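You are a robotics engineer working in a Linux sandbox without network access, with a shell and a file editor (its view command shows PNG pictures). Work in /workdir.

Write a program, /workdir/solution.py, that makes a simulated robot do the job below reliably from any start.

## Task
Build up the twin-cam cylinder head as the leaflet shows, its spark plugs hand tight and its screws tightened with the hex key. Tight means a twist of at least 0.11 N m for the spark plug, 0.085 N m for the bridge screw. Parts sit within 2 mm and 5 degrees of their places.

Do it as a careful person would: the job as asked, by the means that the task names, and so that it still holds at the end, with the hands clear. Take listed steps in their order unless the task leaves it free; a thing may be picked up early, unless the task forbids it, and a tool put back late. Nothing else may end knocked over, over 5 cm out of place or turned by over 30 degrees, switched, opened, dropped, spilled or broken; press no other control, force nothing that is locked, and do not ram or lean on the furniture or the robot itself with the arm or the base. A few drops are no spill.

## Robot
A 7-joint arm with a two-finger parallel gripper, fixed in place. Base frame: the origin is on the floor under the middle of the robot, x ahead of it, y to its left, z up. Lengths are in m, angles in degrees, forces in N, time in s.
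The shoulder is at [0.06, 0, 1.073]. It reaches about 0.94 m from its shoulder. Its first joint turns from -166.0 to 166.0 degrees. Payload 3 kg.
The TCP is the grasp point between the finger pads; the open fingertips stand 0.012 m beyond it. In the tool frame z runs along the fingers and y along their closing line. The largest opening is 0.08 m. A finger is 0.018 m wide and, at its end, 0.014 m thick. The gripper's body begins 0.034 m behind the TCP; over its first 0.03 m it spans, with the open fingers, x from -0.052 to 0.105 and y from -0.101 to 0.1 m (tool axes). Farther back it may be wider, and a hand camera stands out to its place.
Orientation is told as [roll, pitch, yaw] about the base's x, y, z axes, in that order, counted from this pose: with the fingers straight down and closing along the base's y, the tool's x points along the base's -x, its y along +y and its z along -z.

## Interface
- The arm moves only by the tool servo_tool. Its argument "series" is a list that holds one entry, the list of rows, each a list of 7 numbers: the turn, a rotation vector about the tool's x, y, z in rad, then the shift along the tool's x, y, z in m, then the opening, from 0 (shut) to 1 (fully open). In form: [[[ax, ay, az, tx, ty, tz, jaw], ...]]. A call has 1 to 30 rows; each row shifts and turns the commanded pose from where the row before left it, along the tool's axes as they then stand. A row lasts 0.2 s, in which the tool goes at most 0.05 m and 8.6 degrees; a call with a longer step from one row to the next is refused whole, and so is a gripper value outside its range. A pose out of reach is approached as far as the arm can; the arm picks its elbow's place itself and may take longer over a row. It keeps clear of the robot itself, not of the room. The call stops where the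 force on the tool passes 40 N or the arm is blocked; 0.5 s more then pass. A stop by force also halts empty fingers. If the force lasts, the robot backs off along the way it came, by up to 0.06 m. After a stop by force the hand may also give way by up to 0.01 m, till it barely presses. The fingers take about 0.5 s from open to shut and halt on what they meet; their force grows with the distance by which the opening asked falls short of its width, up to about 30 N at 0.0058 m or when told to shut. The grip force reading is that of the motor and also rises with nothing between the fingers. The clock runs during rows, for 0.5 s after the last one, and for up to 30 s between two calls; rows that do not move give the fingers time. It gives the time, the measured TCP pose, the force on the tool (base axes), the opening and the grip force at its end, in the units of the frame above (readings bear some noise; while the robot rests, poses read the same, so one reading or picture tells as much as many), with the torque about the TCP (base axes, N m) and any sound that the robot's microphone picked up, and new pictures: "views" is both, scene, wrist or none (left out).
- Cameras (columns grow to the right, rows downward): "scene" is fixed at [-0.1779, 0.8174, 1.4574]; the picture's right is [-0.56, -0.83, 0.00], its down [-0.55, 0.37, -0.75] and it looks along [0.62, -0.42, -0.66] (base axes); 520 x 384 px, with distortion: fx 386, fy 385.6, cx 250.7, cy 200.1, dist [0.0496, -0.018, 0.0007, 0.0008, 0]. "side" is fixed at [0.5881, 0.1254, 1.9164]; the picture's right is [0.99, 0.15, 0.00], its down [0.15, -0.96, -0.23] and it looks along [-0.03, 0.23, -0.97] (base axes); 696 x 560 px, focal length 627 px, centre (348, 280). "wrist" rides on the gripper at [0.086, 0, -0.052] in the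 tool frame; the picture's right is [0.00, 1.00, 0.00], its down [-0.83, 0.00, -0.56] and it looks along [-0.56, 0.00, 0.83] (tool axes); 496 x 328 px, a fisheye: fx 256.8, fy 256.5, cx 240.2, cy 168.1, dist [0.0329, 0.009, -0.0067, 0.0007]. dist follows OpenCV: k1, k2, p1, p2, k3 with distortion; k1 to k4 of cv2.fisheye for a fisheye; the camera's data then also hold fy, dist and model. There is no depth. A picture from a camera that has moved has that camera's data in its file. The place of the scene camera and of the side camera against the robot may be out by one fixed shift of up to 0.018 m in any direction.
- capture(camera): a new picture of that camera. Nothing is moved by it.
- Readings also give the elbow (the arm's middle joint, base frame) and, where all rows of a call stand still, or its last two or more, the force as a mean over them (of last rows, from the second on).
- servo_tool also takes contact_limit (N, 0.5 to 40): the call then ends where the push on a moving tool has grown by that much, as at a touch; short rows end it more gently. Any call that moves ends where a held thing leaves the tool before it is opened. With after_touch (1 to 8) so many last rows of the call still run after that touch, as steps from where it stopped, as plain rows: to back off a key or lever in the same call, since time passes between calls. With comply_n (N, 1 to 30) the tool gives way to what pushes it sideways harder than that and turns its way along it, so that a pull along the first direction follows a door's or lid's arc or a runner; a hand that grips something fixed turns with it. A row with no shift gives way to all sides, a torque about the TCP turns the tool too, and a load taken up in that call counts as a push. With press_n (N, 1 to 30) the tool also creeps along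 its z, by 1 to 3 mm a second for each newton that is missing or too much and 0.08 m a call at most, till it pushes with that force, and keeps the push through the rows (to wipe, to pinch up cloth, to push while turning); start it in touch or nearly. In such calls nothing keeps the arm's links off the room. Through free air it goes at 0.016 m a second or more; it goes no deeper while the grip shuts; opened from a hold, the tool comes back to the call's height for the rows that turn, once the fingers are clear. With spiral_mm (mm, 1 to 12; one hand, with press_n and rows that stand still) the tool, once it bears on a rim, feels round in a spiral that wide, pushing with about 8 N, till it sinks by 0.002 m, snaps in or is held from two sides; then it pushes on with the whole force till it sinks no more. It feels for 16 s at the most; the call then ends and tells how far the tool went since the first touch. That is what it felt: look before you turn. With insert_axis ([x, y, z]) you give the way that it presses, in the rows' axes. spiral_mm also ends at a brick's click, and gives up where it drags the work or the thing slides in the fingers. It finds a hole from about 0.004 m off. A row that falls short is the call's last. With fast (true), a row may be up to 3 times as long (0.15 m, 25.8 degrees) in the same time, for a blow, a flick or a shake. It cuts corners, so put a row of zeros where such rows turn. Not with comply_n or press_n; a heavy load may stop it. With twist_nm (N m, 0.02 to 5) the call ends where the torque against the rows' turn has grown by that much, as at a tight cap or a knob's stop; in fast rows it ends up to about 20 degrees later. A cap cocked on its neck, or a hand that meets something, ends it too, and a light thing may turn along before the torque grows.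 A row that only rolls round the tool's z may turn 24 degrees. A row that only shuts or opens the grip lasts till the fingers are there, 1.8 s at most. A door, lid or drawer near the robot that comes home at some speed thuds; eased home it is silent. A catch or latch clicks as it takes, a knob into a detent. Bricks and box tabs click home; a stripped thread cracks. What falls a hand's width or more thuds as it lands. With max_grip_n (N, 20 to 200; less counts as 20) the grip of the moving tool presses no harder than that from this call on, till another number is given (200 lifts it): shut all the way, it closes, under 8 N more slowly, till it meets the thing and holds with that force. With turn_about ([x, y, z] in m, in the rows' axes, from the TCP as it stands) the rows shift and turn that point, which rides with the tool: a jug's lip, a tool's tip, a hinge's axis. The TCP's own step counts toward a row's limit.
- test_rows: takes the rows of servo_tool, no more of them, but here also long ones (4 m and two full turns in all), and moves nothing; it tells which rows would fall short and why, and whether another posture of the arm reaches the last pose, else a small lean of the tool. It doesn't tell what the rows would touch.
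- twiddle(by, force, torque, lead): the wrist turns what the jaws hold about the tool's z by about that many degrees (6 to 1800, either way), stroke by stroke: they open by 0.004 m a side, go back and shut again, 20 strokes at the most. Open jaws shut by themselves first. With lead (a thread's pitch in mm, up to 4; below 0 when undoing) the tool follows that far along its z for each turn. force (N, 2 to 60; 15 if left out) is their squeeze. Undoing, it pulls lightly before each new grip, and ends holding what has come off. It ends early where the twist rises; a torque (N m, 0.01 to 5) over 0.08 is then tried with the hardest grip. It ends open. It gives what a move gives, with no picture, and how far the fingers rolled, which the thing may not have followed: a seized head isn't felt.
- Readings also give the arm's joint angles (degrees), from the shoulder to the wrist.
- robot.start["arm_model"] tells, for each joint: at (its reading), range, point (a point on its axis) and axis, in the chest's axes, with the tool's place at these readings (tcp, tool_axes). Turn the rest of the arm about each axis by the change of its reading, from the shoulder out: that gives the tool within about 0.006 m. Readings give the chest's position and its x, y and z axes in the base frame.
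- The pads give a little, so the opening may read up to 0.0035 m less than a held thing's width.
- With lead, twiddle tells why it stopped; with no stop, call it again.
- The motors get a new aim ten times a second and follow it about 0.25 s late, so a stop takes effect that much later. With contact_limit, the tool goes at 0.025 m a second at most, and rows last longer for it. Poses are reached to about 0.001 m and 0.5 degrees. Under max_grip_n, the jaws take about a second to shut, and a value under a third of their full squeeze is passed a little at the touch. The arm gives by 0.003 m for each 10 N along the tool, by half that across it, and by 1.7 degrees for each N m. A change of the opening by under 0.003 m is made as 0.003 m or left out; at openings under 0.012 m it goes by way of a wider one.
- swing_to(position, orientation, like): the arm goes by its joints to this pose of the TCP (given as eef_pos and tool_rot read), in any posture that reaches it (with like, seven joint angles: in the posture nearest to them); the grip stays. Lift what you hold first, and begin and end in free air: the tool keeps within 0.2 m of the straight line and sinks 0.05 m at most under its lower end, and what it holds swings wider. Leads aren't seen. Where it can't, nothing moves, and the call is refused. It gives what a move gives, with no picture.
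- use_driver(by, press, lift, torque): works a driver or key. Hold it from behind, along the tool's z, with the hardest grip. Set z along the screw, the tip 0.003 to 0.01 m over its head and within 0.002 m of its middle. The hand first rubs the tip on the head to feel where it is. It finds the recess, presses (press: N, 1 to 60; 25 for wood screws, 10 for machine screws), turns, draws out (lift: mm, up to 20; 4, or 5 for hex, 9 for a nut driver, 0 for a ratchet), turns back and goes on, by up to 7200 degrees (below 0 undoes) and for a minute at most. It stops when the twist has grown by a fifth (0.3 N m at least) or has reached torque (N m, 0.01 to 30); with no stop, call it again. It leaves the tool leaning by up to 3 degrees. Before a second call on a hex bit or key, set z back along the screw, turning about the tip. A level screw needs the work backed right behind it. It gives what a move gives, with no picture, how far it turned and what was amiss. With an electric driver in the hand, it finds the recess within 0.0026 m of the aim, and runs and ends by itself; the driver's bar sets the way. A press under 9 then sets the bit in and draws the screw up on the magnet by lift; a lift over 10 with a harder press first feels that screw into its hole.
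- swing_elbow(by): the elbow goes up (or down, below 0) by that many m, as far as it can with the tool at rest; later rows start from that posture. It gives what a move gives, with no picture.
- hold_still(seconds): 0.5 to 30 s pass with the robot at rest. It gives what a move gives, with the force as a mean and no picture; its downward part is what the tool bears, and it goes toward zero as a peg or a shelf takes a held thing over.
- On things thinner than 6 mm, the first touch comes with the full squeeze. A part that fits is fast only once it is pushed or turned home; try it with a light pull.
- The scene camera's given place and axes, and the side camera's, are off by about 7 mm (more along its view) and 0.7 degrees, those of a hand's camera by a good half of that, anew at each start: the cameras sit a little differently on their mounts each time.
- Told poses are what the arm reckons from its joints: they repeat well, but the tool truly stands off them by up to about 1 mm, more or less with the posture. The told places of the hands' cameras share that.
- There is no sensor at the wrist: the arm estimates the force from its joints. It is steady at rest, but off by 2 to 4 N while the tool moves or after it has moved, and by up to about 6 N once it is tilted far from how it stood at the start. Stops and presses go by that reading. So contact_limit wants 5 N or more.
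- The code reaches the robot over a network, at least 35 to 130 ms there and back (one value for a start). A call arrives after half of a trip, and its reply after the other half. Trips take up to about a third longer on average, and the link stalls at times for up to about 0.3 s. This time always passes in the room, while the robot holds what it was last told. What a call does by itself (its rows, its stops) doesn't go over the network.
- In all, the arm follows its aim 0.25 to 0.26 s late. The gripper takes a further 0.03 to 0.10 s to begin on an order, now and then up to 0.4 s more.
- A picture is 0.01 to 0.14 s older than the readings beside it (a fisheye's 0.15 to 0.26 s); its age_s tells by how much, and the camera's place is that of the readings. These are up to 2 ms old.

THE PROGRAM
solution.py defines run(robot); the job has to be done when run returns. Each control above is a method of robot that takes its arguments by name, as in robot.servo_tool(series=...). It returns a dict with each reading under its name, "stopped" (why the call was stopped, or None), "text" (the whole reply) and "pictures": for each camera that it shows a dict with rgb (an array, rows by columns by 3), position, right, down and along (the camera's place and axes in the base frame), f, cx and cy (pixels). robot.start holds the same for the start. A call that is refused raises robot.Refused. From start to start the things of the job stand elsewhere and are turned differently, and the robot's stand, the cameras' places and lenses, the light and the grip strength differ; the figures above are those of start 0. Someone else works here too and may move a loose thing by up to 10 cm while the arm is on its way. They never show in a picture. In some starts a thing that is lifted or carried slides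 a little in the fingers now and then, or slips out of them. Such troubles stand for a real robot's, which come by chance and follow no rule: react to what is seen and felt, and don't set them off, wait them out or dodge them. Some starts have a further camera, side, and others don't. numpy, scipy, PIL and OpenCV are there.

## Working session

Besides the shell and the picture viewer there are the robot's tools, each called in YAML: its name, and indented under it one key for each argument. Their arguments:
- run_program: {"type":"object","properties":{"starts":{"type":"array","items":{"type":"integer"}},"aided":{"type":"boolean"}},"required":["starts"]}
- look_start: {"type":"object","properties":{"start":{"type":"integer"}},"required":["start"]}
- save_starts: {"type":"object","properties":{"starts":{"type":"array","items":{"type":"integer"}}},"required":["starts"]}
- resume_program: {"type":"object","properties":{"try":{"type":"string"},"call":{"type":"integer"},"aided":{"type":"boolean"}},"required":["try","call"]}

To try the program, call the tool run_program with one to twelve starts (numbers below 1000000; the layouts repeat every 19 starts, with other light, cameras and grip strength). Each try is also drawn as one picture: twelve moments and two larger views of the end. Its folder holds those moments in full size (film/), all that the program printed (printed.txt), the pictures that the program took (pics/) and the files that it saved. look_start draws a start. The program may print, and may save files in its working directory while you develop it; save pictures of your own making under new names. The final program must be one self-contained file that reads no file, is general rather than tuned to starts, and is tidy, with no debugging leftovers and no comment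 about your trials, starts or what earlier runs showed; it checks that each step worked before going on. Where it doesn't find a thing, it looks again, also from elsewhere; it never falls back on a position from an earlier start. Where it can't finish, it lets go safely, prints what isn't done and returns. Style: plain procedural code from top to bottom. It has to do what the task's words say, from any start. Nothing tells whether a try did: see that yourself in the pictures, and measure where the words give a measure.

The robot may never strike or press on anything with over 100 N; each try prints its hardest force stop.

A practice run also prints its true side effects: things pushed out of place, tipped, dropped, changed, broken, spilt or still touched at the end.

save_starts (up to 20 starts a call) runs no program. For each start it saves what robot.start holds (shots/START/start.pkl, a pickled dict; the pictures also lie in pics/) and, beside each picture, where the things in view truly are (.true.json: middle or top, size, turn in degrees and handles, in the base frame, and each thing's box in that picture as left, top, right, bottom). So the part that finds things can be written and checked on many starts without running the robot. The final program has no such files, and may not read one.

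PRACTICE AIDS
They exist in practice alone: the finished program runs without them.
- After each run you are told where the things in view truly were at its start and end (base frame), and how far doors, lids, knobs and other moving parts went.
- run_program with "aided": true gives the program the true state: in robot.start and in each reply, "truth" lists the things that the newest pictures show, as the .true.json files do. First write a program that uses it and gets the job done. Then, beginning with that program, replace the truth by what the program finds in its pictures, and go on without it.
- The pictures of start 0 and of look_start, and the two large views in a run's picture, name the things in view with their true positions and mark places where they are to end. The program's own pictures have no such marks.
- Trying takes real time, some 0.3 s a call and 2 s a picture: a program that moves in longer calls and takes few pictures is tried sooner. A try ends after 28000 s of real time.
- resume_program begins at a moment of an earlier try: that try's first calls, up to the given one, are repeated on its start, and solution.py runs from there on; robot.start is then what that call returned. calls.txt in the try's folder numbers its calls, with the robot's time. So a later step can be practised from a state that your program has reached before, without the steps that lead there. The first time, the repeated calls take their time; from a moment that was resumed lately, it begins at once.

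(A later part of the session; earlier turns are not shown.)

View /tmp/a.png

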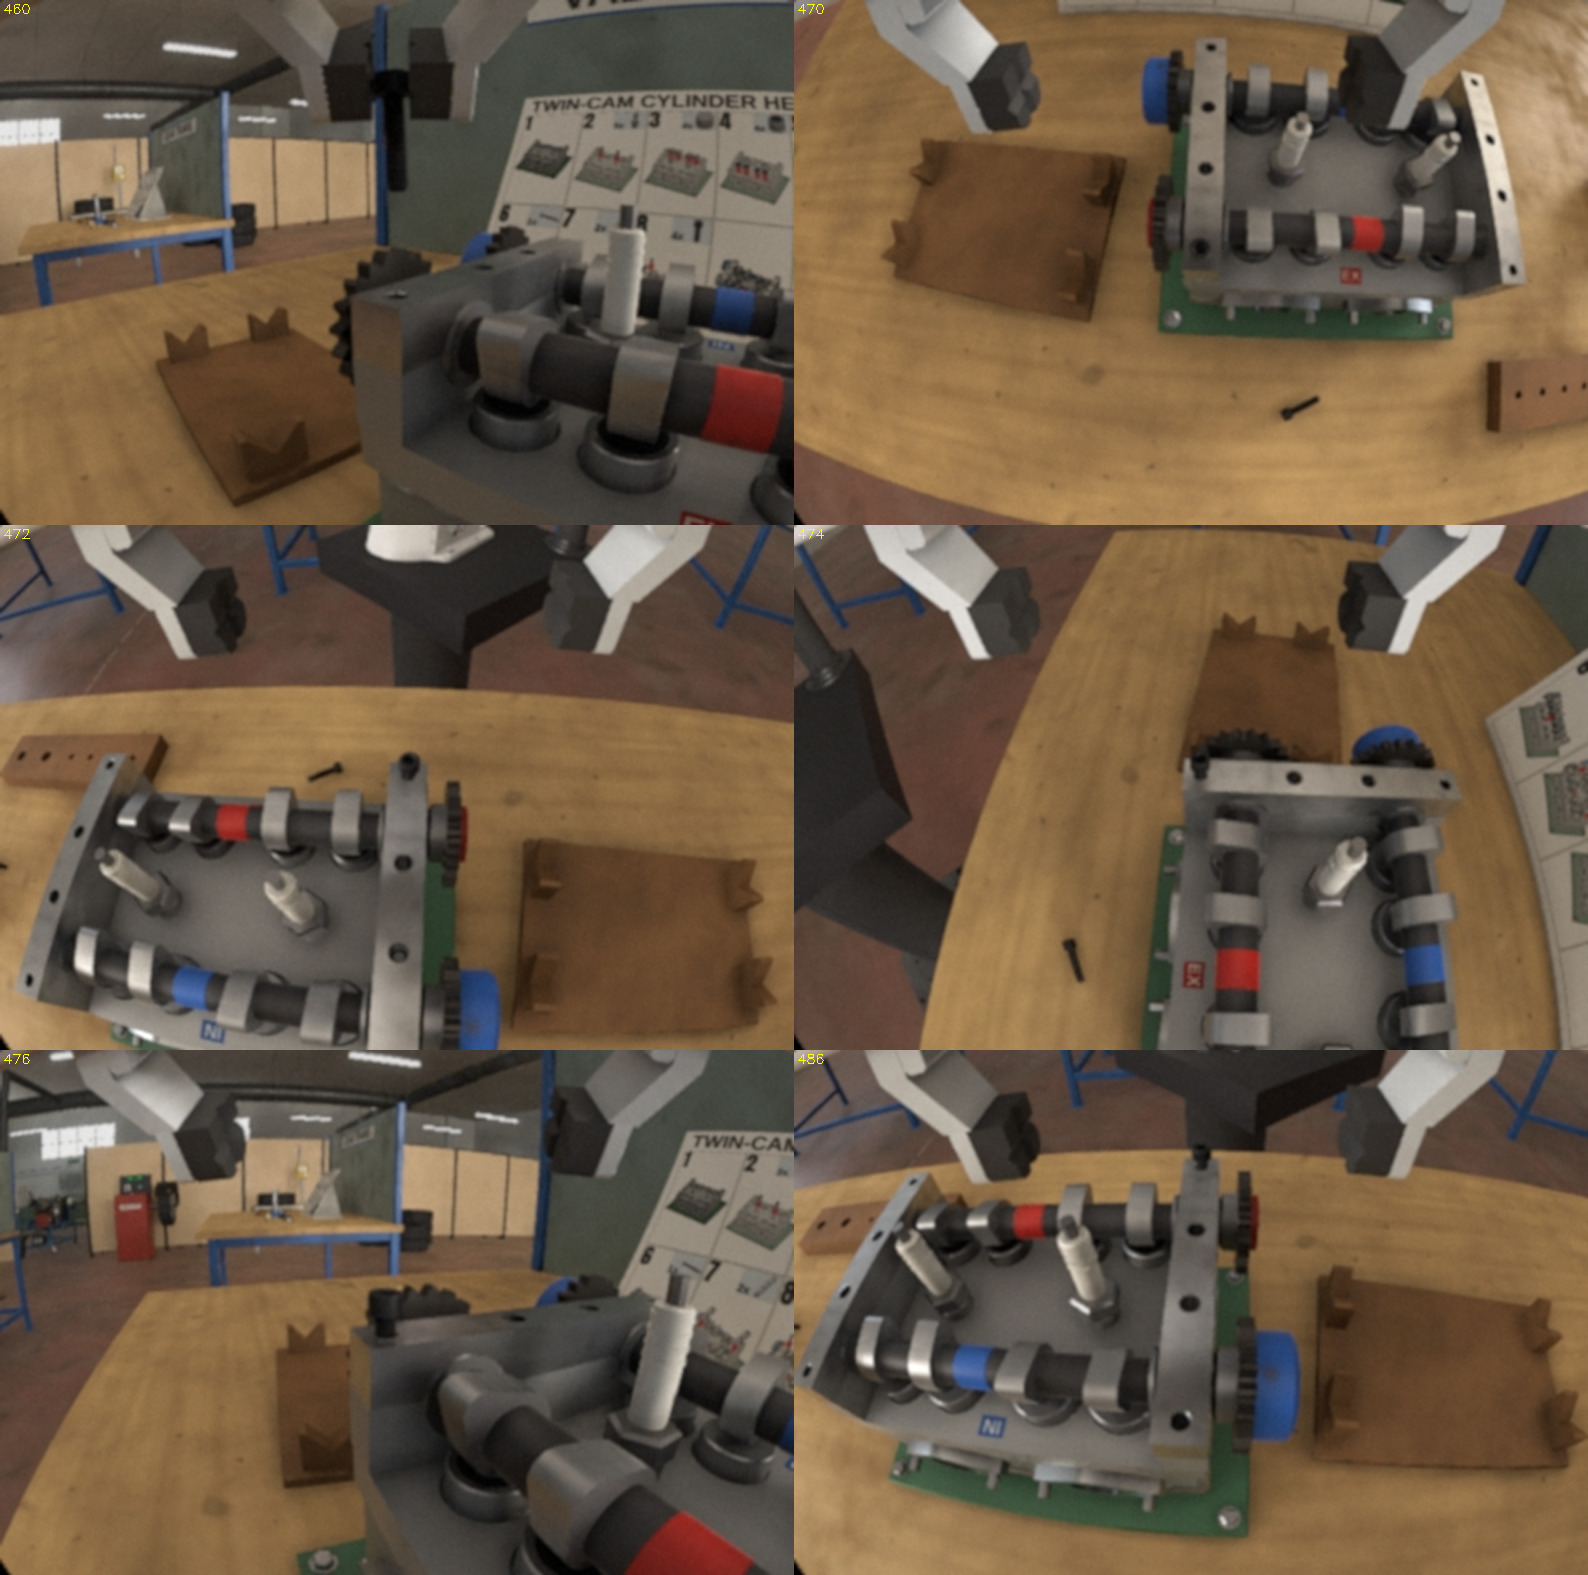

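```bash
cd /workdir; ls runs/030_start49 | grep -v '^c0\|^cp_'; awk '$1>=479 && $1<=482' runs/030_start49/all.txt | cut -c1-250; cat dev/lib.py | head -80; cat dev/debug.py
```

```text
all.txt
calls.txt
film
film.png
log.txt
pics
printed.txt
solution.py
479 servo_tool 1350.4 <-79.2 -68.0 53.4|-0.56 0.29 -0.77> rot [ -3.1 -39.1 112.3] F [ 1.1 -1.5  0.7] T [0.02, 0.39, -0.06] open 16.6 g 0.0 J [  17   19   26  132   64   31 -128] {'contact_limit': 6} 14 
480 servo_tool 1351.2 <-79.0 -68.9 54.7|-0.56 0.29 -0.78> rot [ -2.7 -39.1 112. ] F [ 0.  -0.9  1.1] T [-0.05, 0.28, -0.21] open 17.9 g 2.8 J [  17   19   26  132   64   31 -127] {} 3 stopped in row 1: force passed its limit at 44 N (the readings are
481 servo_tool 1352.4 <-79.6 -69.0 54.2|-0.56 0.29 -0.78> rot [ -2.8 -39.1 112.1] F [ 0.1  1.  -1.4] T [-0.17, 0.39, -0.05] open 16.0 g 0.1 J [  17   19   26  132   64   31 -127] {} 3 
482 servo_tool 1353.5 <-79.6 -69.4 93.4|-0.56 0.29 -0.78> rot [ -2.8 -39.1 112.1] F [-1.2 -0.1  0.3] T [-0.16, 0.31, -0.13] open 16.0 g 0.0 J [  16   13   26  133   61   35 -122] {} 3 
import glob, pickle, sys
import numpy as np
np.set_printoptions(suppress=True, linewidth=170)
for _f in sorted(glob.glob('/workdir/src/[0-9]*.py')):
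    exec(compile(open(_f).read(), _f, 'exec'))

def load_old(f):
    c = pickle.load(open(f, 'rb')); cam = camera(c)
    cam.update(told=cam['pose'], opening=0.08, reading=frame(c['R'], c['tcp']))
    return cam

def draw(cam, items, scale=3, crop=None):
    im = cv2.resize(np.clip(cam['rgb'], 0, 255).astype(np.uint8)[:, :, ::-1], None, fx=scale, fy=scale, interpolation=cv2.INTER_CUBIC)
    allp = []
    for pts, col in items:
        px = project(cam, pts); allp.append(px)
        for p in px:
            cv2.circle(im, tuple(np.round((p + 0.5) * scale - 0.5).astype(int)), 0 if scale < 3 else 1, col, -1)
    if crop:
        m = np.vstack(allp); c = ((m.min(0) + m.max(0)) / 2 * scale).astype(int)
        im = np.pad(im, ((crop[1], crop[1]), (crop[0], crop[0]), (0, 0)))
        c = np.clip(c, 0, [496 * scale, 328 * scale]).astype(int)
        im = im[c[1] + crop[1] // 2:c[1] + crop[1] // 2 + crop[1], c[0] + crop[0] // 2:c[0] + crop[0] // 2 + crop[0]]
    return np.ascontiguousarray(im[::-1, ::-1])

def sheet(ims, cols, out='/tmp/a.png'):
    H = max(i.shape[0] for i in ims); W = max(i.shape[1] for i in ims)
    o = np.zeros((H * ((len(ims) + cols - 1) // cols), W * cols, 3), np.uint8)
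    for k, i in enumerate(ims):
        o[(k // cols) * H:(k // cols) * H + i.shape[0], (k % cols) * W:(k % cols) * W + i.shape[1]] = i
    cv2.imwrite(out, o)

def label(im, s):
    cv2.putText(im, s, (3, 13), cv2.FONT_HERSHEY_SIMPLEX, 0.45, (0, 255, 255), 1); return im

def load(f):
    c = pickle.load(open(f, 'rb')); c['rgb'] = c['rgb'].astype(np.float32)
    return mount_camera(c)

def overlay(cam, shape, pose, scale=3, crop=None, col=(0, 255, 0)):
    m = outline_of(shape, apply(inverse(pose), cam['pose'][:3, 3]))
    return draw(cam, [(apply(pose, m[:, :3]), col)], scale, crop)

def fit_dims(cams, build, dims, pose, axes_free=(1,1,1,1,1,1), n=4, reach=(4,3,2,2)):
    """optimise pose + dims; build(dims)->shape"""
    dims = np.array(dims, float)
    for rc in reach:
        shape = build(dims); seen = []
        for cam in cams:
            eye = apply(inverse(pose), cam['pose'][:3, 3])
            m = outline_of(shape, eye)
            px, ac, _, f = find_edges(cam, m, pose, rc)
            E = np.vstack([p['edges'] for p in shape])
            # derivative of mark position wrt dims through nearest point on the perturbed outline
            D = []
            for k in range(len(dims)):
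                d2 = dims.copy(); d2[k] += 0.3
                m2 = outline_of(build(d2), eye)
                dist = np.linalg.norm(m[:, None, :3] - m2[None, :, :3], axis=2) + 0.01 * (1 - np.abs(m[:, 3:6] @ m2[:, 3:6].T))
                j = dist.argmin(1); v = m2[j, :3] - m[:, :3]; v -= m[:, 3:6] * (v * m[:, 3:6]).sum(1, keepdims=True)
                v[np.linalg.norm(v, axis=1) > 0.0007] = 0
                D.append(v / 0.3)
            seen.append((cam, m[f, :3], px[f], ac[f], np.array(D)[:, f] if len(dims) else np.zeros((0, f.sum(), 3))))
        fr = np.array(axes_free, float)
        def res(x):
            P = pose @ nudge(x[:6] * fr)
            return np.concatenate([((project(c, apply(P, p + np.einsum('k,kni->ni', x[6:] * 1000, D))) - q) * a).sum(1) for c, p, q, a, D in seen] + [x * 30])
        r = least_squares(res, np.zeros(6 + len(dims)), loss='soft_l1', f_scale=0.5, x_scale=0.001)
        pose = pose @ nudge(r.x[:6] * fr); dims += r.x[6:] * 1000
    return pose, dims, np.median(np.abs(r.fun))

def state(run, n):
    """the picture of call n of a run, with the program's state then"""
    d = glob.glob('/workdir/runs/%s*' % run)[0] if run[-1] != '/' else '/workdir/runs/' + run[:-1]
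    cam, (a, r, t), truth = pickle.load(open(d + '/c%04d.pkl' % n, 'rb'))
    arm.update(a); arm.setdefault('blocked',[]); room.clear(); room.update(r); things[:] = t
    f = sorted(glob.glob(d + '/pics/*_wrist.png'), key=lambda s: int(s.split('/')[-1].split('_')[0]))
    cs = sorted(glob.glob(d + '/c[0-9]*.pkl')); f = [f[cs.index(d + '/c%04d.pkl' % n) - len(cs)]]
    cam['rgb'] = cv2.imread(f[0])[:, :, ::-1].astype(np.float32); cam['truth'] = truth
    return mount_camera(cam)
# ---- dev only
import pickle, base64, zlib, time, traceback
np.set_printoptions(suppress=True, linewidth=200)
_S = dict(calls=0, t=0, depth=0, truth=[], cp=0)
_log = open('log.txt', 'a')
_all = open('all.txt', 'a')
_print = print
def log(*a):
    _print('%4d %5.0f' % (_S['calls'], _S['t']), '  ' * _S['depth'], *a, file=_log, flush=True)
def print(*a):
    _print(_S['calls'], *a); log('PRINT', *a)
def save(name, obj):
    pickle.dump(obj, open(name + '.pkl', 'wb'))
def mm(v):
    return np.round(np.array(v) * 1000, 1)
def unpack(s):
    return pickle.loads(zlib.decompress(base64.b64decode(s)))
def bare():
    memo = {id(t): {k: v for k, v in t.items() if k != 'mapped'} for t in things}
    a = {k: v for k, v in arm.items() if k != 'robot'}
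    if a.get('load'): a['load'] = memo.get(id(a['load']))
    return a, dict(room), list(memo.values())
def checkpoint():
    save('cp_%d' % _S['calls'], bare() + (_S['calls'],)); log('CHECKPOINT')
def restore(robot, cp):
    arm.update(cp[0], robot=robot); room.update(cp[1]); things[:] = cp[2]; _S['calls'] = cp[3]
    take_readings(robot.start); arm.setdefault('blocked', [])
def tail(r):
    return ' | '.join(l for l in r['text'].split('\n') if not l.startswith(('chest', 'elbow', 'joint angles', 'tool_rot', 'eef', 'wrist_f', 't:', 'truth', 'torque', 'mean force', 'gripper', 'joints allow', 'opening', 'hardest press', 'stops so far'))).replace('the force on the tool', 'force')[:200]
_call = call
def call(name, **k):
    _S['calls'] += 1
    try: r = _call(name, **k)
    except Trouble as e:
        log('REFUSED', name, e); raise
    _S['t'] = r.get('t', _S['t'])
    if 'truth' in r and r.get('pictures'): _S['truth'] = r['truth']
    _print(_S['calls'], name, '%.1f' % _S['t'], show(arm['pose']), 'rot', np.round(r.get('tool_rot', 0), 1), 'F', arm['force'], 'T', r.get('torque'), 'open %.1f' % (arm['opening'] * 1000), 'g', r.get('gripper_force'), 'J', arm['joints'].round().astype(int), {a: b for a, b in k.items() if a != 'series'}, len(k['series'][0]) if 'series' in k else '', tail(r), file=_all, flush=True)
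    if r.get('stopped') or name != 'servo_tool' or 'press_n' in k: log('*', name, show(arm['pose']), 'F', arm['force'], tail(r))
    return r
def show(v):
    if isinstance(v, np.ndarray) and v.shape == (4, 4) and 'head' in room:
        h = inverse(room['head']) @ v
        return '<%.1f %.1f %.1f|%.2f %.2f %.2f>' % (*(h[:3, 3] * 1000), *h[:3, 2])
    if isinstance(v, dict) and 'kind' in v: return v['kind'] + show(v['pose'])
    if isinstance(v, dict) and 'use' in v: return 'grip(use %d w %.0f)' % (v['use'], v['width'] * 1000)
    if isinstance(v, dict) and 'rgb' in v: return 'cam%s' % v.get('n')
    if isinstance(v, dict): return '{' + ' '.join('%s=%s' % (k, show(x)) for k, x in v.items()) + '}'
    if isinstance(v, (list, tuple)): return '[' + ' '.join(show(x) for x in v[:4]) + ']'
    if isinstance(v, (float, np.floating)): return '%.4g' % v
    if isinstance(v, np.ndarray): return str(v.round(3)) if v.size < 4 else '..'
    return str(v)
_look = look
def look(*a):
    cam = _look(*a); cam['n'] = _S['calls']
    save('c%04d' % _S['calls'], (dict(cam, rgb=None, clear=None), bare(), _S['truth']))
    return cam
_NAME = {'plug': 'spark plug', 'inlet cam': 'inlet camshaft', 'exhaust cam': 'exhaust camshaft', 'bridge': 'bearing bridge', 'screw': 'bridge screw'}
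def versus(kind, pose):
    c = [t for t in _S['truth'] if t['name'] == _NAME.get(kind, kind) or kind == 'key' == t['name'][-3:]]
    if not c: return ''
    m = middle_of(kind, pose); t = min(c, key=lambda t: np.linalg.norm(m - t['centre']))
    return 'TRUE-me %s tilt %s me %.1f' % (mm(room['head'][:3, :3].T @ (t['centre'] - m)), t.get('tilt'), angle(pose[:3, 2], Z))
def traced(name, after=None):
    f = globals()[name]
    def g(*a, **k):
        if not after: log(name, *map(show, a))
        _S['depth'] += 1
        try: r = f(*a, **k)
        finally: _S['depth'] -= 1
        if after or r is not None: log(name, '->', show(r), after(*a) if after else '')
        return r
    globals()[name] = g
for _n in ('install fetch approach insert set_down stow put_aside find_again look_round take_stock drag rake press_home tighten_plug tighten_screw hold_key return_key recover wind_up').split():
    traced(_n)
traced('refit', lambda v, t, *a: show(t) + ' ' + show(v) + ' ' + versus(t['kind'], t['pose']))
traced('gauge', lambda c: show(c) + ' ' + versus(arm['load']['kind'], arm['pose'] @ arm['held']) + ' held-nominal ' + str(mm((arm['held'] - inverse(arm['grip']['pose']))[:3, 3])))
traced('lower', lambda g, *a: show(arm['pose']) + ' off ' + str(mm((arm['pose'] - g)[:3, 3])) + ' F ' + str(arm['force']))
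traced('grasp', lambda t, n: show(arm['grip']) + ' n%d open %.1f' % (n, arm['opening'] * 1000))
for _n in ('best_pick', 'plan_drag', 'plan_stroke', 'sits', 'second_look', 'find_head', 'measure_head', 'match_deck'): traced(_n, lambda *a: '')
traced('search', lambda *a: 'missing ' + str(missing()))
_forget = forget
def forget(t):
    log('forget', show(t)); _forget(t)
_add_thing = add_thing
def add_thing(cams, t):
    log('FOUND', show(t), versus(t['kind'], t['pose'])); _add_thing(cams, t)
_persist = persist
def persist(*a):
    if not arm['load'] or a[0].__name__ == 'g': checkpoint()
    return _persist(*a)
_run = run
CP = None
def run(robot):
    global start_up, prepare
    try:
        if CP:
            start_up = lambda robot: restore(robot, CP)
            if 'spread' in CP[1]: prepare = lambda: None
        _run(robot)
    except Exception:
        log(traceback.format_exc()); print(traceback.format_exc()[-400:])
    print('end t=%.0f cpu=%.0f' % (_S['t'], time.process_time()))
```

```bash
cd /workdir; W=170 dev/lg 030_start39 440 800 'refit\|forget\|best_pick\|look_round\|recover\|gauge\|use_driver' | head -120; cat src/50_survey.py
```

```text
 441 1253 lower -> 0.0005351 <87.7 -1.5 40.8|0 0.50 -0.86> off [-0.4 -0.1 0.5]
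 443 1256 press_home bridge<87.8 -0.3 23.0|0 0 1> <88.0 0.0 22.5|0 0 1>
 448 1267 lower -> 0.00335 <88.0 -0.3 52.9|0 0 -1> off [-0.2 -0.2 3.4]
 449 1268 press_home -> True 
 449 1268 install screw <-88.0 -64.0 20.7|0 0 1> 0.009 0.0108
 449 1268 approach screw<275.7 -97.2 -79.4|0.75 -0.65 0.10> <297.0 -115.6 -65.3|-0.37 0.32 -0.87> 0.017 
 454 1279 lower -> 4.903e-05 <297.9 -115.2 -65.2|-0.37 0.31 -0.88> off [0.6 0. 0. ]
 455 1280 grasp -> None grip(use 0 w 10) n4 open 8.5
 456 1281 insert <-80.9 -72.5 59.1|-0.53 0.63 -0.57> 0.0108
 463 1297 lower -> 0.0002098 <-80.9 -72.4 59.4|-0.53 0.63 -0.57> off [-0. 0.1 0.2]
 466 1301 sits -> True 
 466 1301 install screw <-88.0 64.0 20.7|0 0 1> 0.009 0.0108
 466 1301 approach screw<164.2 -235.5 -79.5|0.50 0.86 0.10> <170.1 -225.3 -66.6|-0.12 -0.21 -0.97> 0.013 
 471 1319 lower -> 0.0001408 <169.5 -225.5 -66.4|-0.12 -0.20 -0.97> off [-0.7 -0.2 0.1]
 474 1323 find_again screw<163.9 -235.0 -79.5|0.50 0.86 0.10>
 480 1339 FOUND screw<164.4 -235.8 -79.4|0.50 0.86 0.10> TRUE-me [0.1 0.8 0.1] tilt 84 me 84.0
 480 1339 PRINT Trying again: the fingers did not get hold of the screw
 480 1339 approach screw<164.4 -235.8 -79.4|0.50 0.86 0.10> <170.3 -225.6 -66.5|-0.12 -0.21 -0.97> 0.013 
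 485 1358 lower -> 0.0004967 <170.1 -224.9 -65.9|-0.12 -0.21 -0.97> off [-0.4 0.1 0.5]
 488 1362 find_again screw<164.7 -234.9 -79.4|0.49 0.87 0.10>
 494 1378 FOUND screw<164.4 -235.5 -79.4|0.50 0.86 0.10> TRUE-me [0. 0.5 0. ] tilt 84 me 84.0
 494 1378 PRINT Trying again: the fingers did not get hold of the screw
 494 1378 approach screw<178.8 -105.7 -79.4|-0.98 0.15 0.10> <153.6 -101.9 -66.2|-0.43 0.06 -0.90> 0.017 
 499 1397 lower -> 0.0006643 <153.1 -101.4 -65.5|-0.43 0.06 -0.90> off [-0.3 0.2 0.7]
 500 1398 grasp -> None grip(use 1 w 10) n10 open 8.5
 503 1404 lower -> 0.0003849 <241.5 -90.1 -65.2|-0.38 -0.22 -0.90> off [ 0. -0.2 0.4]
 505 1407 find_again screw<263.7 -77.2 -79.2|-0.86 -0.50 0.11>
 511 1424 FOUND screw<264.3 -77.5 -79.4|-0.85 -0.52 0.10> TRUE-me [ -79.2 -136.4 0. ] tilt 84 me 84.0
 511 1424 approach screw<264.3 -77.5 -79.4|-0.85 -0.52 0.10> <240.3 -92.0 -65.3|0.41 0.25 -0.87> 0.017 
 516 1437 lower -> -0.001167 <240.0 -92.5 -66.4|0.42 0.25 -0.87> off [-0.4 -0.5 -1.2]
 517 1438 grasp -> None grip(use 0 w 10) n5 open 8.5
 518 1439 insert <-99.1 64.0 59.1|0.82 0 -0.57> 0.0108
 525 1454 lower -> 0.0003067 <-98.0 63.8 59.6|0.82 0 -0.58> off [-0.2 -0.1 0.3]
 528 1458 sits -> True 
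 528 1458 install screw <88.0 -64.0 20.7|0 0 1> 0.009 0.0108
 528 1458 approach screw<164.4 -235.5 -79.4|0.50 0.86 0.10> <170.3 -225.3 -66.4|-0.12 -0.21 -0.97> 0.013 
 533 1480 lower -> 0.0002073 <170.5 -224.1 -66.2|-0.12 -0.21 -0.97> off [0.4 0.4 0.2]
 536 1483 find_again screw<164.6 -234.9 -79.4|0.50 0.86 0.10>
 542 1499 FOUND screw<164.1 -235.0 -79.4|0.49 0.86 0.10> TRUE-me [-0.3 0.7 0.1] tilt 84 me 84.0
 542 1499 PRINT Trying again: the fingers did not get hold of the screw
 542 1499 approach screw<164.1 -235.0 -79.4|0.49 0.86 0.10> <169.9 -224.8 -66.4|-0.12 -0.21 -0.97> 0.013 
 547 1519 lower -> -0.0006016 <169.9 -224.4 -67.0|-0.12 -0.21 -0.97> off [-0.4 0.1 -0.6]
 550 1523 find_again screw<164.6 -234.5 -79.4|0.48 0.87 0.10>
 556 1540 FOUND screw<164.1 -234.7 -79.4|0.48 0.87 0.10> TRUE-me [-0. 0.3 0.1] tilt 84 me 84.0
 556 1540 PRINT Trying again: the fingers did not get hold of the screw
 556 1540 approach screw<-92.1 -154.6 -79.3|0.79 0.60 0.10> <-84.4 -148.7 -66.6|0.35 0.27 -0.90> 0.013 
 561 1559 lower -> 0.0001366 <-83.8 -148.9 -66.4|0.35 0.27 -0.90> off [0.3 0.2 0.1]
 562 1561 grasp -> None grip(use 1 w 6) n43 open 3.0
 565 1571 lower -> 0.0009326 <-287.0 -90.4 -65.1|-0.22 -0.38 -0.90> off [-0.1 -0.4 0.9]
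 567 1574 find_again screw<-281.9 -81.8 -78.0|-0.50 -0.86 0.10>
 574 1596 FOUND screw<-282.9 -82.9 -79.4|-0.51 -0.85 0.10> TRUE-me [0.6 0.8 0.1] tilt 84 me 84.0
 574 1596 approach screw<-282.9 -82.9 -79.4|-0.51 -0.85 0.10> <-297.5 -107.4 -65.4|0.32 0.54 -0.78> 0.017 
 580 1612 lower -> 0.000784 <-297.0 -107.9 -64.6|0.33 0.54 -0.78> off [ 0.1 -0.4 0.8]
 581 1613 grasp -> None grip(use 0 w 10) n2 open 8.5
 582 1614 insert <91.7 -74.3 59.5|-0.24 0.66 -0.71> 0.0108
 586 1625 lower -> -0.0007411 <91.7 -74.3 58.9|-0.24 0.66 -0.71> off [ 0.3 0.7 -0.7]
 589 1629 sits -> True 
 589 1629 install screw <88.0 64.0 20.7|0 0 1> 0.009 0.0108
 589 1629 approach screw<164.1 -234.7 -79.4|0.48 0.87 0.10> <169.7 -224.4 -66.5|-0.12 -0.21 -0.97> 0.013 
 594 1649 lower -> -6.726e-05 <170.1 -223.6 -66.5|-0.12 -0.21 -0.97> off [ 0.3 0.1 -0.1]
 597 1652 find_again screw<164.4 -234.3 -79.4|0.47 0.87 0.10>
 603 1668 FOUND screw<164.5 -235.0 -79.4|0.48 0.87 0.10> TRUE-me [-0.3 0.6 0.1] tilt 84 me 84.0
 603 1668 PRINT Trying again: the fingers did not get hold of the screw
 603 1668 approach screw<164.5 -235.0 -79.4|0.48 0.87 0.10> <170.1 -224.7 -66.5|-0.12 -0.21 -0.97> 0.013 
 608 1688 lower -> -0.0001766 <170.4 -224.9 -66.6|-0.12 -0.21 -0.97> off [-0.6 -0.7 -0.2]
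 611 1692 find_again screw<164.8 -234.3 -79.4|0.47 0.88 0.10>
 617 1709 FOUND screw<164.7 -234.8 -79.4|0.47 0.88 0.10> TRUE-me [0.3 1. 0.1] tilt 84 me 84.0
 617 1709 PRINT Trying again: the fingers did not get hold of the screw
 617 1709 approach screw<164.7 -234.8 -79.4|0.47 0.88 0.10> <169.2 -226.2 -66.7|0.21 0.39 -0.90> 0.013 
 622 1728 lower -> -4.377e-05 <169.2 -226.5 -66.7|0.20 0.39 -0.90> off [ 0.1 0.4 -0. ]
 625 1732 find_again screw<164.9 -235.4 -79.4|0.46 0.88 0.10>
 631 1748 FOUND screw<165.2 -235.1 -79.4|0.46 0.88 0.10> TRUE-me [0.5 0.6 0. ] tilt 84 me 84.0
 631 1748 PRINT Trying again: the fingers did not get hold of the screw
 631 1748 approach screw<165.2 -235.1 -79.4|0.46 0.88 0.10> <169.7 -226.6 -66.6|0.20 0.39 -0.90> 0.013 
 636 1767 lower -> 0.000286 <169.2 -226.0 -66.3|0.20 0.39 -0.90> off [-0.8 0.5 0.3]
 637 1769 grasp -> None grip(use 1 w 6) n42 open 3.0
 640 1778 lower -> 0.0002326 <-285.1 -98.3 -65.8|-0.39 0.22 -0.90> off [-0.4 -0.3 0.2]
 642 1780 find_again screw<-277.4 -102.9 -78.9|-0.86 0.50 0.11>
 648 1798 FOUND screw<-277.1 -104.2 -79.4|-0.86 0.49 0.10> TRUE-me [-0.6 0.8 0. ] tilt 84 me 84.0
 648 1798 approach screw<-277.1 -104.2 -79.4|-0.86 0.49 0.10> <-301.9 -90.1 -65.3|0.55 -0.31 -0.78> 0.017 
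 653 1808 lower -> 0.000526 <-302.0 -90.7 -64.8|0.55 -0.30 -0.78> off [-0.2 -0.7 0.5]
 654 1810 grasp -> None grip(use 0 w 10) n2 open 8.5
 655 1811 insert <93.5 54.5 59.5|-0.35 0.61 -0.71> 0.0108
 662 1824 lower -> 0.0003347 <93.5 54.3 59.3|-0.35 0.61 -0.71> off [-0. 0.4 0.3]
 665 1828 sits -> True 
 665 1828 tighten_screw screw<-88.0 -64.0 20.7|0 0 1> 135
 665 1828 hold_key screw<-88.0 -64.0 20.7|0 0 1>
 665 1828 approach key<352.6 40.9 30.9|0 0 1> <352.4 40.1 33.7|0.07 0.25 -0.97> 0.08 
 670 1840 lower -> -0.0005387 <352.6 40.0 33.3|0.07 0.25 -0.97> off [ 0.1 -0.3 -0.5]
 671 1841 grasp -> None grip(use 1 w 74) n12 open 73.8
 672 1843 stow <205.7 -178.9 31.8|0.26 -0.03 -0.97>
 672 1843 insert <205.7 -178.9 31.8|0.26 -0.03 -0.97> 0.011 block<300.7 -190.5 -82.2|0 0 1>
 681 1859 lower -> -0.0001141 <202.8 -178.6 33.8|0.26 -0.04 -0.96> off [ 0.3 -0.2 -0.1]
 690 1883 approach key<198.5 -191.4 27.3|-0.07 -0.12 0.99> <198.3 -191.8 30.3|0.07 0.12 -0.99> 0.0235 
 695 1895 lower -> -0.0009216 <197.9 -192.6 29.5|0.07 0.13 -0.99> off [-0.3 -0.3 -0.9]
 696 1896 grasp -> None grip(use 0 w 16) n0 open 17.0
 706 2058 tighten_screw -> True 
 706 2058 tighten_screw screw<-88.0 64.0 20.7|0 0 1> 135
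 706 2058 hold_key screw<-88.0 64.0 20.7|0 0 1>
 717 2231 tighten_screw -> True 
 717 2231 tighten_screw screw<88.0 -64.0 20.7|0 0 1> 135
 717 2231 hold_key screw<88.0 -64.0 20.7|0 0 1>
 728 2402 tighten_screw -> True 
 728 2402 tighten_screw screw<88.0 64.0 20.7|0 0 1> 135
 728 2402 hold_key screw<88.0 64.0 20.7|0 0 1>
 740 2580 tighten_screw -> True 
 740 2580 return_key
 740 2580 put_aside ..
 740 2580 stow <206.1 -179.1 31.9|0 0 -1>
 740 2580 insert <206.1 -179.1 31.9|0 0 -1> 0.011 block<300.3 -190.5 -82.2|0 0 1>
 749 2596 lower -> 0.0007204 <206.0 -179.8 28.3|0 0 -1> off [ 0.3 -0.3 0.7]
 757 2615 find_again key<208.9 -181.3 28.0|0.01 -0.03 1>
 763 2632 FOUND key<218.4 -176.1 27.4|0.14 0.04 0.99> 
 763 2632 PRINT Trying again: the key has not stayed in the block
 763 2632 return_key
 763 2632 approach key<218.4 -176.1 27.4|0.14 0.04 0.99> <218.0 -176.1 30.4|0.11 0 -0.99> 0.08 
 768 2645 lower -> 0.000513 <218.3 -175.3 31.1|0.12 0 -0.99> off [0.3 0.7 0.5]
 769 2647 grasp -> None grip(use 1 w 74) n12 open 73.9
 770 2648 stow <352.1 40.2 33.0|0.07 0.25 -0.97>
 770 2648 insert <352.1 40.2 33.0|0.07 0.25 -0.97> 0.03 stand<352.3 40.9 -81.9|0 0 1>


# ---------------------------------------------------------------- finding things on the bench

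def lying(height, pitch):
    return shift(0, 0, height) @ turn(Y, pitch)


# A bridge may fall on any of its four sides; it is turned over by way of standing on end.
SIDES = np.array([lying(0.009, roll) @ shift(0, 0, -0.009) for roll in range(0, 360, 90)])
ON_END = shift(0, 0, 0.072) @ turn(X, 90) @ shift(0, 0, -0.009)

# For each kind, in the order of the search: how many there are, and the ways in which it rests on the bench.
STOCK = {
    'leaflet': (1, [shift(0, 0, 0)]),
    'key': (1, [shift(0, 0, 0.112), shift(0, 0, 0.0082) @ turn(X, 87)]),
    'inlet cam': (1, [shift(0, 0, 0.036), lying(0.018, 4)]),
    'exhaust cam': (1, [shift(0, 0, 0.036), lying(0.018, 4)]),
    'block': (1, [shift(0, 0, 0)]),
    'rack': (1, [shift(0, 0, 0)]),
    'bridge': (2, list(SIDES[:2])),
    'plug': (2, [lying(0.010, 90) @ shift(0, 0, -0.038)]),
    'large tappet': (4, [shift(0, 0, 0), lying(0.015, 90) @ shift(0, 0, -0.012)]),
    'small tappet': (4, [shift(0, 0, 0), lying(0.013, 90) @ shift(0, 0, -0.012), lying(0.024, 180)]),
    'screw': (4, [lying(0.0043, 84) @ shift(0, 0, -0.0155), lying(0.0306, 180)]),
    'stand': (1, [shift(0, 0, 0)]),
}
CAMS = 'inlet cam', 'exhaust cam'
TAPPETS = 'large tappet', 'small tappet'
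RODS = 'plug', 'screw'
ROUND = TAPPETS + RODS


def hues(rgb):
    """Redness, blueness and brightness, on a log scale."""
    level = np.log(rgb + 2)
    return level[..., 0] - level[..., 1], level[..., 2] - level[..., 1], level.mean(-1)


def learn_wood(cams):
    spots = apply(room['head'], grid(0.5, 0.15, 0.005) - [0, 0.04, DECK])
    red, blue, _ = hues(np.vstack([sample(cam['rgb'], project(cam, spots))[sample(cam['clear'], project(cam, spots)) > 0.99] for cam in cams]))
    yellowish = (blue < -0.2) & (red > 0.05) & (red < 0.5)
    room['wood'] = np.percentile(red[yellowish], 40), np.median(blue[yellowish])


def sort_colours(cam):
    """One layer for each colour, told against the bench's wood; all are zero where the picture does not count."""
    red, blue, light = hues(cv2.GaussianBlur(cam['rgb'], (0, 0), 0.6))
    red, blue = red - room['wood'][0], blue - room['wood'][1]
    wooden = np.hypot(red, blue) < 0.06
    light = light - (np.clip(np.median(light[wooden]), 4.3, 5.0) if wooden.sum() > 2000 else 4.7)
    grey, lit, dark = blue - red > 0.28, light > -1.3, light < -1.05
    label = np.select([red > 0.5, lit & (blue > 0.65), lit & (red < -0.38) & (blue < 0.28), dark & (blue - red < -0.2),
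                       dark | (grey & (light < -0.55)), grey, blue > 0.15, red > 0.07],
                      [RED, BLUE, GREEN, SHADE, BLACK, STEEL, FLOOR, BROWN], WOOD)
    cam['colours'] = np.eye(len(COLOURS), dtype=np.float32)[label] * cam['clear'][..., None]


def blank_out(cams, thing, spared=(BROWN, GREEN)):
    """Take a thing that is known out of the pictures' colour layers. Bases, on which others may lie, are spared."""
    for cam in cams:
        cam['colours'][covered(cam, thing['kind'], thing['pose'], 1, spared)] = 0


def colour_map(cams, spots):
    """The share of each colour at a grid of points, from the pictures that look most squarely down on them."""
    votes = np.zeros(spots.shape[:2] + (len(COLOURS),), np.float32)
    for cam in cams:
        square = np.clip(-unit(spots - cam['pose'][:3, 3])[..., 2], 0, 1)
        rows, columns = np.flatnonzero((square > 0.55).any(1)), np.flatnonzero((square > 0.55).any(0))
        if len(rows):
            part = np.s_[rows[0]:rows[-1] + 1, columns[0]:columns[-1] + 1]
            votes[part] += sample(cam['colours'], project(cam, spots[part])) * square[part][..., None] ** 12
    return votes / (votes.sum(2, keepdims=True) + 0.002)


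def top_view(kind, rest, step):
    """A resting thing from above, as weights for its colours and for the rim around it, and its mean height."""
    corners = apply(rest, corners_of(kind))
    half = step * np.ceil((np.linalg.norm(corners[:, :2], axis=1).max() + 0.007) / step)
    above = grid(half, half, step) + Z
    far, colour = cast(SHAPES[kind], apply(inverse(rest), above), -rest[2, :3])
    inside = np.isfinite(far)
    if kind == 'leaflet':
        inside &= above[..., 1] < 0.03
    colour[(colour == WHITE) | (colour == MIRROR)] = STEEL
    gap = step * cv2.distanceTransform(np.uint8(~inside), cv2.DIST_L2, 3)
    layers = {c: inside & (colour == c) for c in np.unique(colour[inside])}
    layers['rim'] = (gap > 0.0025) & (gap < 0.007) & ~np.isfinite(far)
    total = sum(layer.sum() ** 0.5 for layer in layers.values())
    return {c: np.float32(layer / layer.sum() ** 0.5 / total) for c, layer in layers.items()}, np.mean(1 - far[inside])


def likely_poses(cams, kind, zone):
    """Where the pictures look like a thing of this kind, as scores and poses, the best first."""
    found, step = [], 0.0015 if size_of(kind) < 0.1 else 0.003
    for rest in STOCK[kind][1]:
        layers, height = top_view(kind, rest, step)
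        spots = apply(zone['pose'], grid(*zone['half'], step) + height * Z)
        shares = colour_map(cams, spots)
        unknown = 1 - shares.sum(2)
        shares[..., BLACK] += shares[..., SHADE] * (kind != 'screw')        # a strip of shaded wood has a screw's size
        maps = {c: shares[..., c] for c in layers if c != 'rim'}
        maps['rim'] = shares[..., WOOD] + shares[..., GREEN] + (0 if BROWN in maps else shares[..., BROWN] + 0.5 * shares[..., FLOOR])
        size = len(layers['rim'])
        best, best_yaw = np.zeros(unknown.shape), np.zeros(unknown.shape)
        yaws = range(-20, 21, 2) if kind == 'leaflet' else range(0, 360, 10 if size_of(kind) < 0.1 else 4)
        for yaw in [0] if kind in ROUND and abs(rest[2, 2]) > 0.9 else yaws:
            turned = cv2.getRotationMatrix2D((size // 2, size // 2), -yaw, 1)
            score = sum(cv2.filter2D(maps[c] + 0.5 * unknown, -1, cv2.warpAffine(layer, turned, (size, size)))
                        for c, layer in layers.items())
            best_yaw[score > best] = yaw
            best = np.maximum(best, score)
        for _ in range(STOCK[kind][0] + 3):
            row, column = np.unravel_index(best.argmax(), best.shape)
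            found.append((best[row, column], shift(spots[row, column] - height * Z) @ frame(zone['pose'][:3, :3]) @ turn(Z, best_yaw[row, column]) @ rest))
            cv2.circle(best, (int(column), int(row)), 8, 0, -1)
    return sorted(found, key=lambda item: -item[0])


def best_views(cams, kind, pose, n=4):
    """The pictures that show a thing best, without what other things hide."""
    points = apply(pose, corners_of(kind)[::3])[None]
    views = [dict(cam, clear=cam['colours'].sum(2)) for cam in cams]
    worth = [sample(view['clear'], project(view, points)).mean() / np.linalg.norm(view['pose'][:3, 3] - pose[:3, 3]) ** 2 for view in views]
    return [views[i] for i in np.argsort(worth)[::-1][:n] if worth[i] > 0.35 * max(worth)]


def upright(kind, pose):
    """A round thing's pose, turned about its own axis so that its y axis is level."""
    if kind not in ROUND:
        return pose
    down = -pose[2, :3] if abs(pose[2, 2]) < 0.9 else pose[0, :3]
    return pose @ turn(Z, heading(down))


def refit(views, thing, rise=0.0002, tilt=0.1, reaches=(6, 4, 2.5, 2)):
    """Set a thing's pose by its outline in pictures, and tell how well that fits. Its height and tilt may be out by so much."""
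    kind, pose = thing['kind'], thing['pose']
    pose, share = fit_pose(views, outline_among(thing, pose), pose, (0.005, 0.005, rise, tilt, tilt, 5), reaches,
                           shift(middle_of(kind, pose)))
    thing['pose'] = upright(kind, pose)
    return share


def fit_roll(views, thing, rolls):
    """Turn a camshaft about its axis so that its lobes stand as the pictures show them."""
    tries = []
    for roll in rolls:
        pose = thing['pose'] @ turn(X, roll)
        outline = outline_among(thing, pose)

        def lobes(eye):
            marks = outline(eye)
            return marks[(abs(marks[:, 0]) < 0.07) & (np.hypot(marks[:, 1], marks[:, 2]) > 0.0115)]

        tries.append(fit_pose(views, lobes, pose, (1e-4, 1e-4, 1e-4, 8, 0.01, 0.01), (3, 2), pose))
    thing['pose'] = max(tries, key=lambda item: item[1])[0]


def lies_flat(thing):
    """Whether there is bare bench under all of a thing."""
    return headroom(relief(0.001, thing), thing['pose'][None], surface_of(thing['kind'])) > apply(
        thing['pose'], surface_of(thing['kind']))[:, 2].min() - room['bench'] - 0.001


def gap_under(thing):
    """How far a thing's lowest points are over what lies beneath them; below zero if they are sunk into it."""
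    points = apply(thing['pose'], corners_of(thing['kind']))
    above = points[points[:, 2] < points[:, 2].min() + 0.001] + 0.012 * Z
    falls = [cast(SHAPES[other['kind']], apply(inverse(other['pose']), above), -other['pose'][2, :3])[0].min()
             for other in things if other is not thing and other is not arm['load']]
    return min(above[:, 2].min() - room['bench'], *falls) - 0.012


def locate(views, thing):
    """A thing's exact pose from several pictures, and how well its outline fits. What lies on the bare bench has a known height."""
    kind, first = thing['kind'], thing['pose']
    if kind not in GRIPS:
        return refit(views, thing)
    if kind == 'bridge' and abs(first[2, 1]) < 0.5:
        first = thing['pose'] = max(first @ SIDES, key=lambda pose: refit(views, dict(thing, pose=pose), reaches=(9, 6, 4, 2)))
    refit(views, thing, 0.003, 4, (9, 6, 4, 2.5))
    if kind in CAMS:
        fit_roll(views, thing, range(0, 360, 20))
    if kind in CAMS or kind == 'key' and first[2, 2] > 0.9:
        return refit(views, thing, 0.001, 3)
    if not lies_flat(thing):
        thing['pose'] = shift(0, 0, -gap_under(thing)) @ thing['pose']
        return refit(views, thing, 0.0005, 3)
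    start, end = (middle_of(kind, pose) * [1, 1, 0] for pose in (first, thing['pose']))
    thing['pose'] = shift(end) @ turn(Z, heading((thing['pose'] @ inverse(first))[:3, 0])) @ shift(-start) @ first
    return refit(views, thing)


def of_kind(kind):
    return [thing for thing in things if thing['kind'] == kind]


def missing():
    return [kind for kind in STOCK if len(of_kind(kind)) < STOCK[kind][0]]


def add_thing(cams, thing):
    things.append(thing)
    blank_out(cams, thing)


def forget(thing):
    things[:] = [other for other in things if other is not thing]


def search(cams, zone, guesses=()):
    """Look through pictures for all that is missing. Guesses are things that may still be where they were."""
    for cam in cams:
        sort_colours(cam)
    for thing in things:
        if thing is not arm['load']:
            blank_out(cams, thing)
    for kind in missing():
        if kind == 'stand':
            for base in of_kind('block') + of_kind('rack'):
                blank_out(cams, base, ())
        poses = [pose for score, pose in likely_poses(cams, kind, zone) if score > (0.55 if kind in CAMS else 0.62)]
        poses += [thing['pose'] for thing in guesses if thing['kind'] == kind]
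        for needed in (0.7, 0.45):      # the plainest matches are taken first
            for pose in poses:
                apart_by = [np.linalg.norm(middle_of(kind, pose) - middle_of(kind, other['pose'])) for other in of_kind(kind)]
                if kind in missing() and min(apart_by, default=1) > 0.01:
                    thing, views = dict(kind=kind, pose=pose, fitted=False), best_views(cams, kind, pose)
                    if len(views) > (kind in GRIPS) and (locate(views, thing) > needed or kind == 'leaflet'):
                        add_thing(cams, thing)


def overhead(target, height):
    """An easy tool pose whose camera looks down on a point, as squarely as it can."""
    ways = np.array([(spin, lean) for spin in (0, 180) for lean in (-34, -20, 0, 20, 34, 50)])
    views = [viewpoint(target, height, *way) for way in ways]
    joints, reached = solve_joints(views)
    slant = np.array([angle((view @ room['mount'])[:3, 2], -Z) for view in views])
    return views[np.argmin(slant / 15 + 6 * strain(joints) + abs(ways[:, 0] - spin_of(arm['pose'])) / 300 + 100 * ~reached)]


def survey(rows):
    """Pictures from above of the bench, along rows of (y, height, x's) in the head's frame."""
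    cams = []
    for y, height, xs in rows:
        for x in xs:
            spot = apply(room['head'], (x, y, -DECK))
            if radius(spot) < 0.98:
                spot -= unit((spot - SHOULDER) * [1, 1, 0]) * max(0, radius(spot) - 0.85)
                view = overhead(spot, height)
                spare = min(view[2, 3] - room['bench'] - 0.16, headroom(relief(0.02), view[None], hand_points())[0] - 0.03)
                travel(shift(0, 0, max(0, -spare)) @ view, 0.17)
                cams.append(look())
    return cams


FIRST_ROWS = [(-0.17, 0.27, np.linspace(-0.51, 0.51, 7)), (-0.02, 0.35, (0.42, 0.25, -0.25, -0.42)), (0.12, 0.27, np.linspace(-0.51, 0.51, 7))]
SECOND_ROWS = [(-0.24, 0.22, np.linspace(-0.56, 0.56, 8)), (-0.06, 0.22, np.linspace(-0.56, 0.56, 8)), (0.17, 0.22, np.linspace(-0.56, 0.56, 8))]
```

```bash
cd /workdir; awk '($1>=470 && $1<=474) || ($1>=484 && $1<=488)|| ($1>=561 && $1<=563)' runs/030_start39/all.txt | cut -c1-200; echo; W=170 dev/lg 030_start42 690 720 'refit\|forget\|look_round\|recover\|gauge\|use_driver'; for r in runs/030_*; do echo $r $(grep "grasp ->" $r/log.txt | grep "w 6)" | sed 's/.*open //' | tr '\n' ' '); done
```

```text
470 servo_tool 1315.8 <169.5 -224.9 -28.3|-0.12 -0.21 -0.97> rot [-0.1 14.1 14.5] F [-0.2 -1.9  4.5] T [0.01, -0.23, -0.11] open 13.0 g 0.0 J [ 13  29   0 121  -1  44  -1] {} 1 
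471 servo_tool 1319.2 <169.5 -225.5 -66.4|-0.12 -0.20 -0.97> rot [ 0.3 13.8 15.1] F [-0.3 -0.4  4.1] T [-0.03, -0.11, -0.02] open 13.0 g 0.2 J [ 13  34   0 120   0  39  -2] {'contact_limit': 6} 14 
472 servo_tool 1320.5 <169.5 -225.5 -66.5|-0.12 -0.21 -0.97> rot [ 0.3 13.9 15.1] F [-0.3 -0.5  4.1] T [-0.03, -0.1, -0.02] open 2.9 g 43.1 J [ 13  34   0 120   0  39  -2] {} 3 
473 servo_tool 1321.9 <169.5 -225.5 -66.5|-0.12 -0.21 -0.97> rot [ 0.3 13.9 15.1] F [-0.3 -0.5  4.1] T [-0.03, -0.11, -0.02] open 13.0 g 0.1 J [ 13  34   0 120   0  39  -2] {} 3 
474 servo_tool 1323.1 <169.0 -226.0 -27.1|-0.12 -0.21 -0.97> rot [ 0.3 13.9 15.1] F [0.9 0.  0.9] T [-0.2, -0.04, -0.06] open 13.0 g 0.1 J [ 13  29   0 122   0  43  -2] {} 3 
484 servo_tool 1354.2 <170.6 -224.4 -27.7|-0.11 -0.21 -0.97> rot [   0.4  -14.  -164.4] F [-0.8 -1.   2.5] T [-0.1, -0.33, 0.04] open 12.8 g 0.1 J [ -10   32   23  121  -19   46 -170] {} 1 
485 servo_tool 1357.6 <170.1 -224.9 -65.9|-0.12 -0.21 -0.97> rot [  -0.1  -13.7 -164.3] F [ 0.7 -0.6  1.3] T [-0.13, -0.03, 0.01] open 12.8 g 0.1 J [  -9   37   21  120  -21   42 -168] {'contact_limit
486 servo_tool 1359.0 <170.2 -224.9 -65.8|-0.12 -0.21 -0.97> rot [  -0.3  -14.1 -164.3] F [ 0.4 -1.1  1.6] T [-0.09, -0.11, -0.05] open 2.9 g 43.3 J [ -10   37   22  119  -21   42 -168] {} 3 
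487 servo_tool 1360.3 <170.2 -224.8 -65.7|-0.12 -0.21 -0.97> rot [  -0.3  -14.1 -164.3] F [ 0.3 -1.   1.3] T [-0.09, -0.1, -0.05] open 13.0 g 0.0 J [ -10   37   22  119  -21   42 -168] {} 3 
488 servo_tool 1361.5 <170.5 -224.8 -26.0|-0.12 -0.21 -0.97> rot [  -0.3  -14.1 -164.3] F [ 0.3 -1.   1.6] T [0.01, -0.16, -0.15] open 13.0 g 0.1 J [ -12   32   24  121  -18   46 -170] {} 3 
561 servo_tool 1559.4 <-83.8 -148.9 -66.4|0.35 0.27 -0.90> rot [  0.2  26.  173.1] F [ 0.4 -1.9  2.9] T [0.09, -0.05, 0.34] open 12.8 g 0.1 J [ 63  33 -22 130 -74   9 -54] {'contact_limit': 6} 14 
562 servo_tool 1560.7 <-83.8 -148.8 -66.3|0.35 0.27 -0.90> rot [  0.2  26.  173.1] F [ 0.5 -1.9  3.4] T [0.12, -0.08, 0.31] open 3.0 g 42.8 J [ 63  33 -22 130 -74   9 -54] {} 3 
563 servo_tool 1561.7 <-83.6 -149.4 -42.0|0.35 0.26 -0.90> rot [  0.3  25.9 173.1] F [ 2.6 -0.7  0.3] T [-0.04, 0.06, -0.07] open 3.0 g 42.7 J [ 61  29 -20 133 -71  11 -60] {} 2 

 694 2006 lower -> 0.0008002 <130.9 1.0 -56.8|-0.59 0.05 -0.81> off [-0. -0.2 0.8]
 695 2009 * servo_tool <145.1 -27.8 -62.8|-0.59 0.05 -0.81> 
 696 2010 find_again screw<123.9 -7.6 -75.8|0.75 -0.66 -0.04>
 702 2026 FOUND screw<124.6 23.7 -79.4|0.44 -0.89 0.10> TRUE-me [-42.7 -74.1 114.9] tilt 0 me 84.0
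 702 2026 best_pick -> {cost=inf} 
 702 2026 best_pick -> {cost=29.1 thing=screw<124.6 23.7 -79.4|0.44 -0.89 0.10> number=293 tool=<132.9 9.7 -64.7|-0.50 0.03 -0.87> way=} 
 702 2026 approach screw<124.6 23.7 -79.4|0.44 -0.89 0.10> <132.9 9.7 -64.7|-0.50 0.03 -0.87> 0.039 
 707 2044 lower -> -0.0001968 <131.8 10.0 -64.9|-0.50 0.03 -0.87> off [ 0. 0. -0.2]
 711 2049 find_again screw<123.4 23.8 -79.4|0.45 -0.89 0.10>
 717 2066 FOUND screw<126.0 35.3 -79.4|0.88 -0.47 0.10> TRUE-me [-50.7 -92.2 114.9] tilt 0 me 84.0
 717 2066 PRINT Trying again: the fingers did not get hold of the screw
 717 2066 best_pick -> {cost=4.894 thing=screw<126.0 35.3 -79.4|0.88 -0.47 0.10> number=2 tool=<151.1 21.9 -65.4|-0.56 0.30 -0.78> way=} 
 717 2066 approach screw<126.0 35.3 -79.4|0.88 -0.47 0.10> <151.1 21.9 -65.4|-0.56 0.30 -0.78> 0.017 
runs/030_start39 3.0 3.0
runs/030_start40
runs/030_start42
runs/030_start48
runs/030_start49 3.5 3.5
runs/030_start50 3.1
runs/030_start51
runs/030_start52
runs/030_start57
runs/030_start60
runs/030_start62 3.4
runs/030_start65
```

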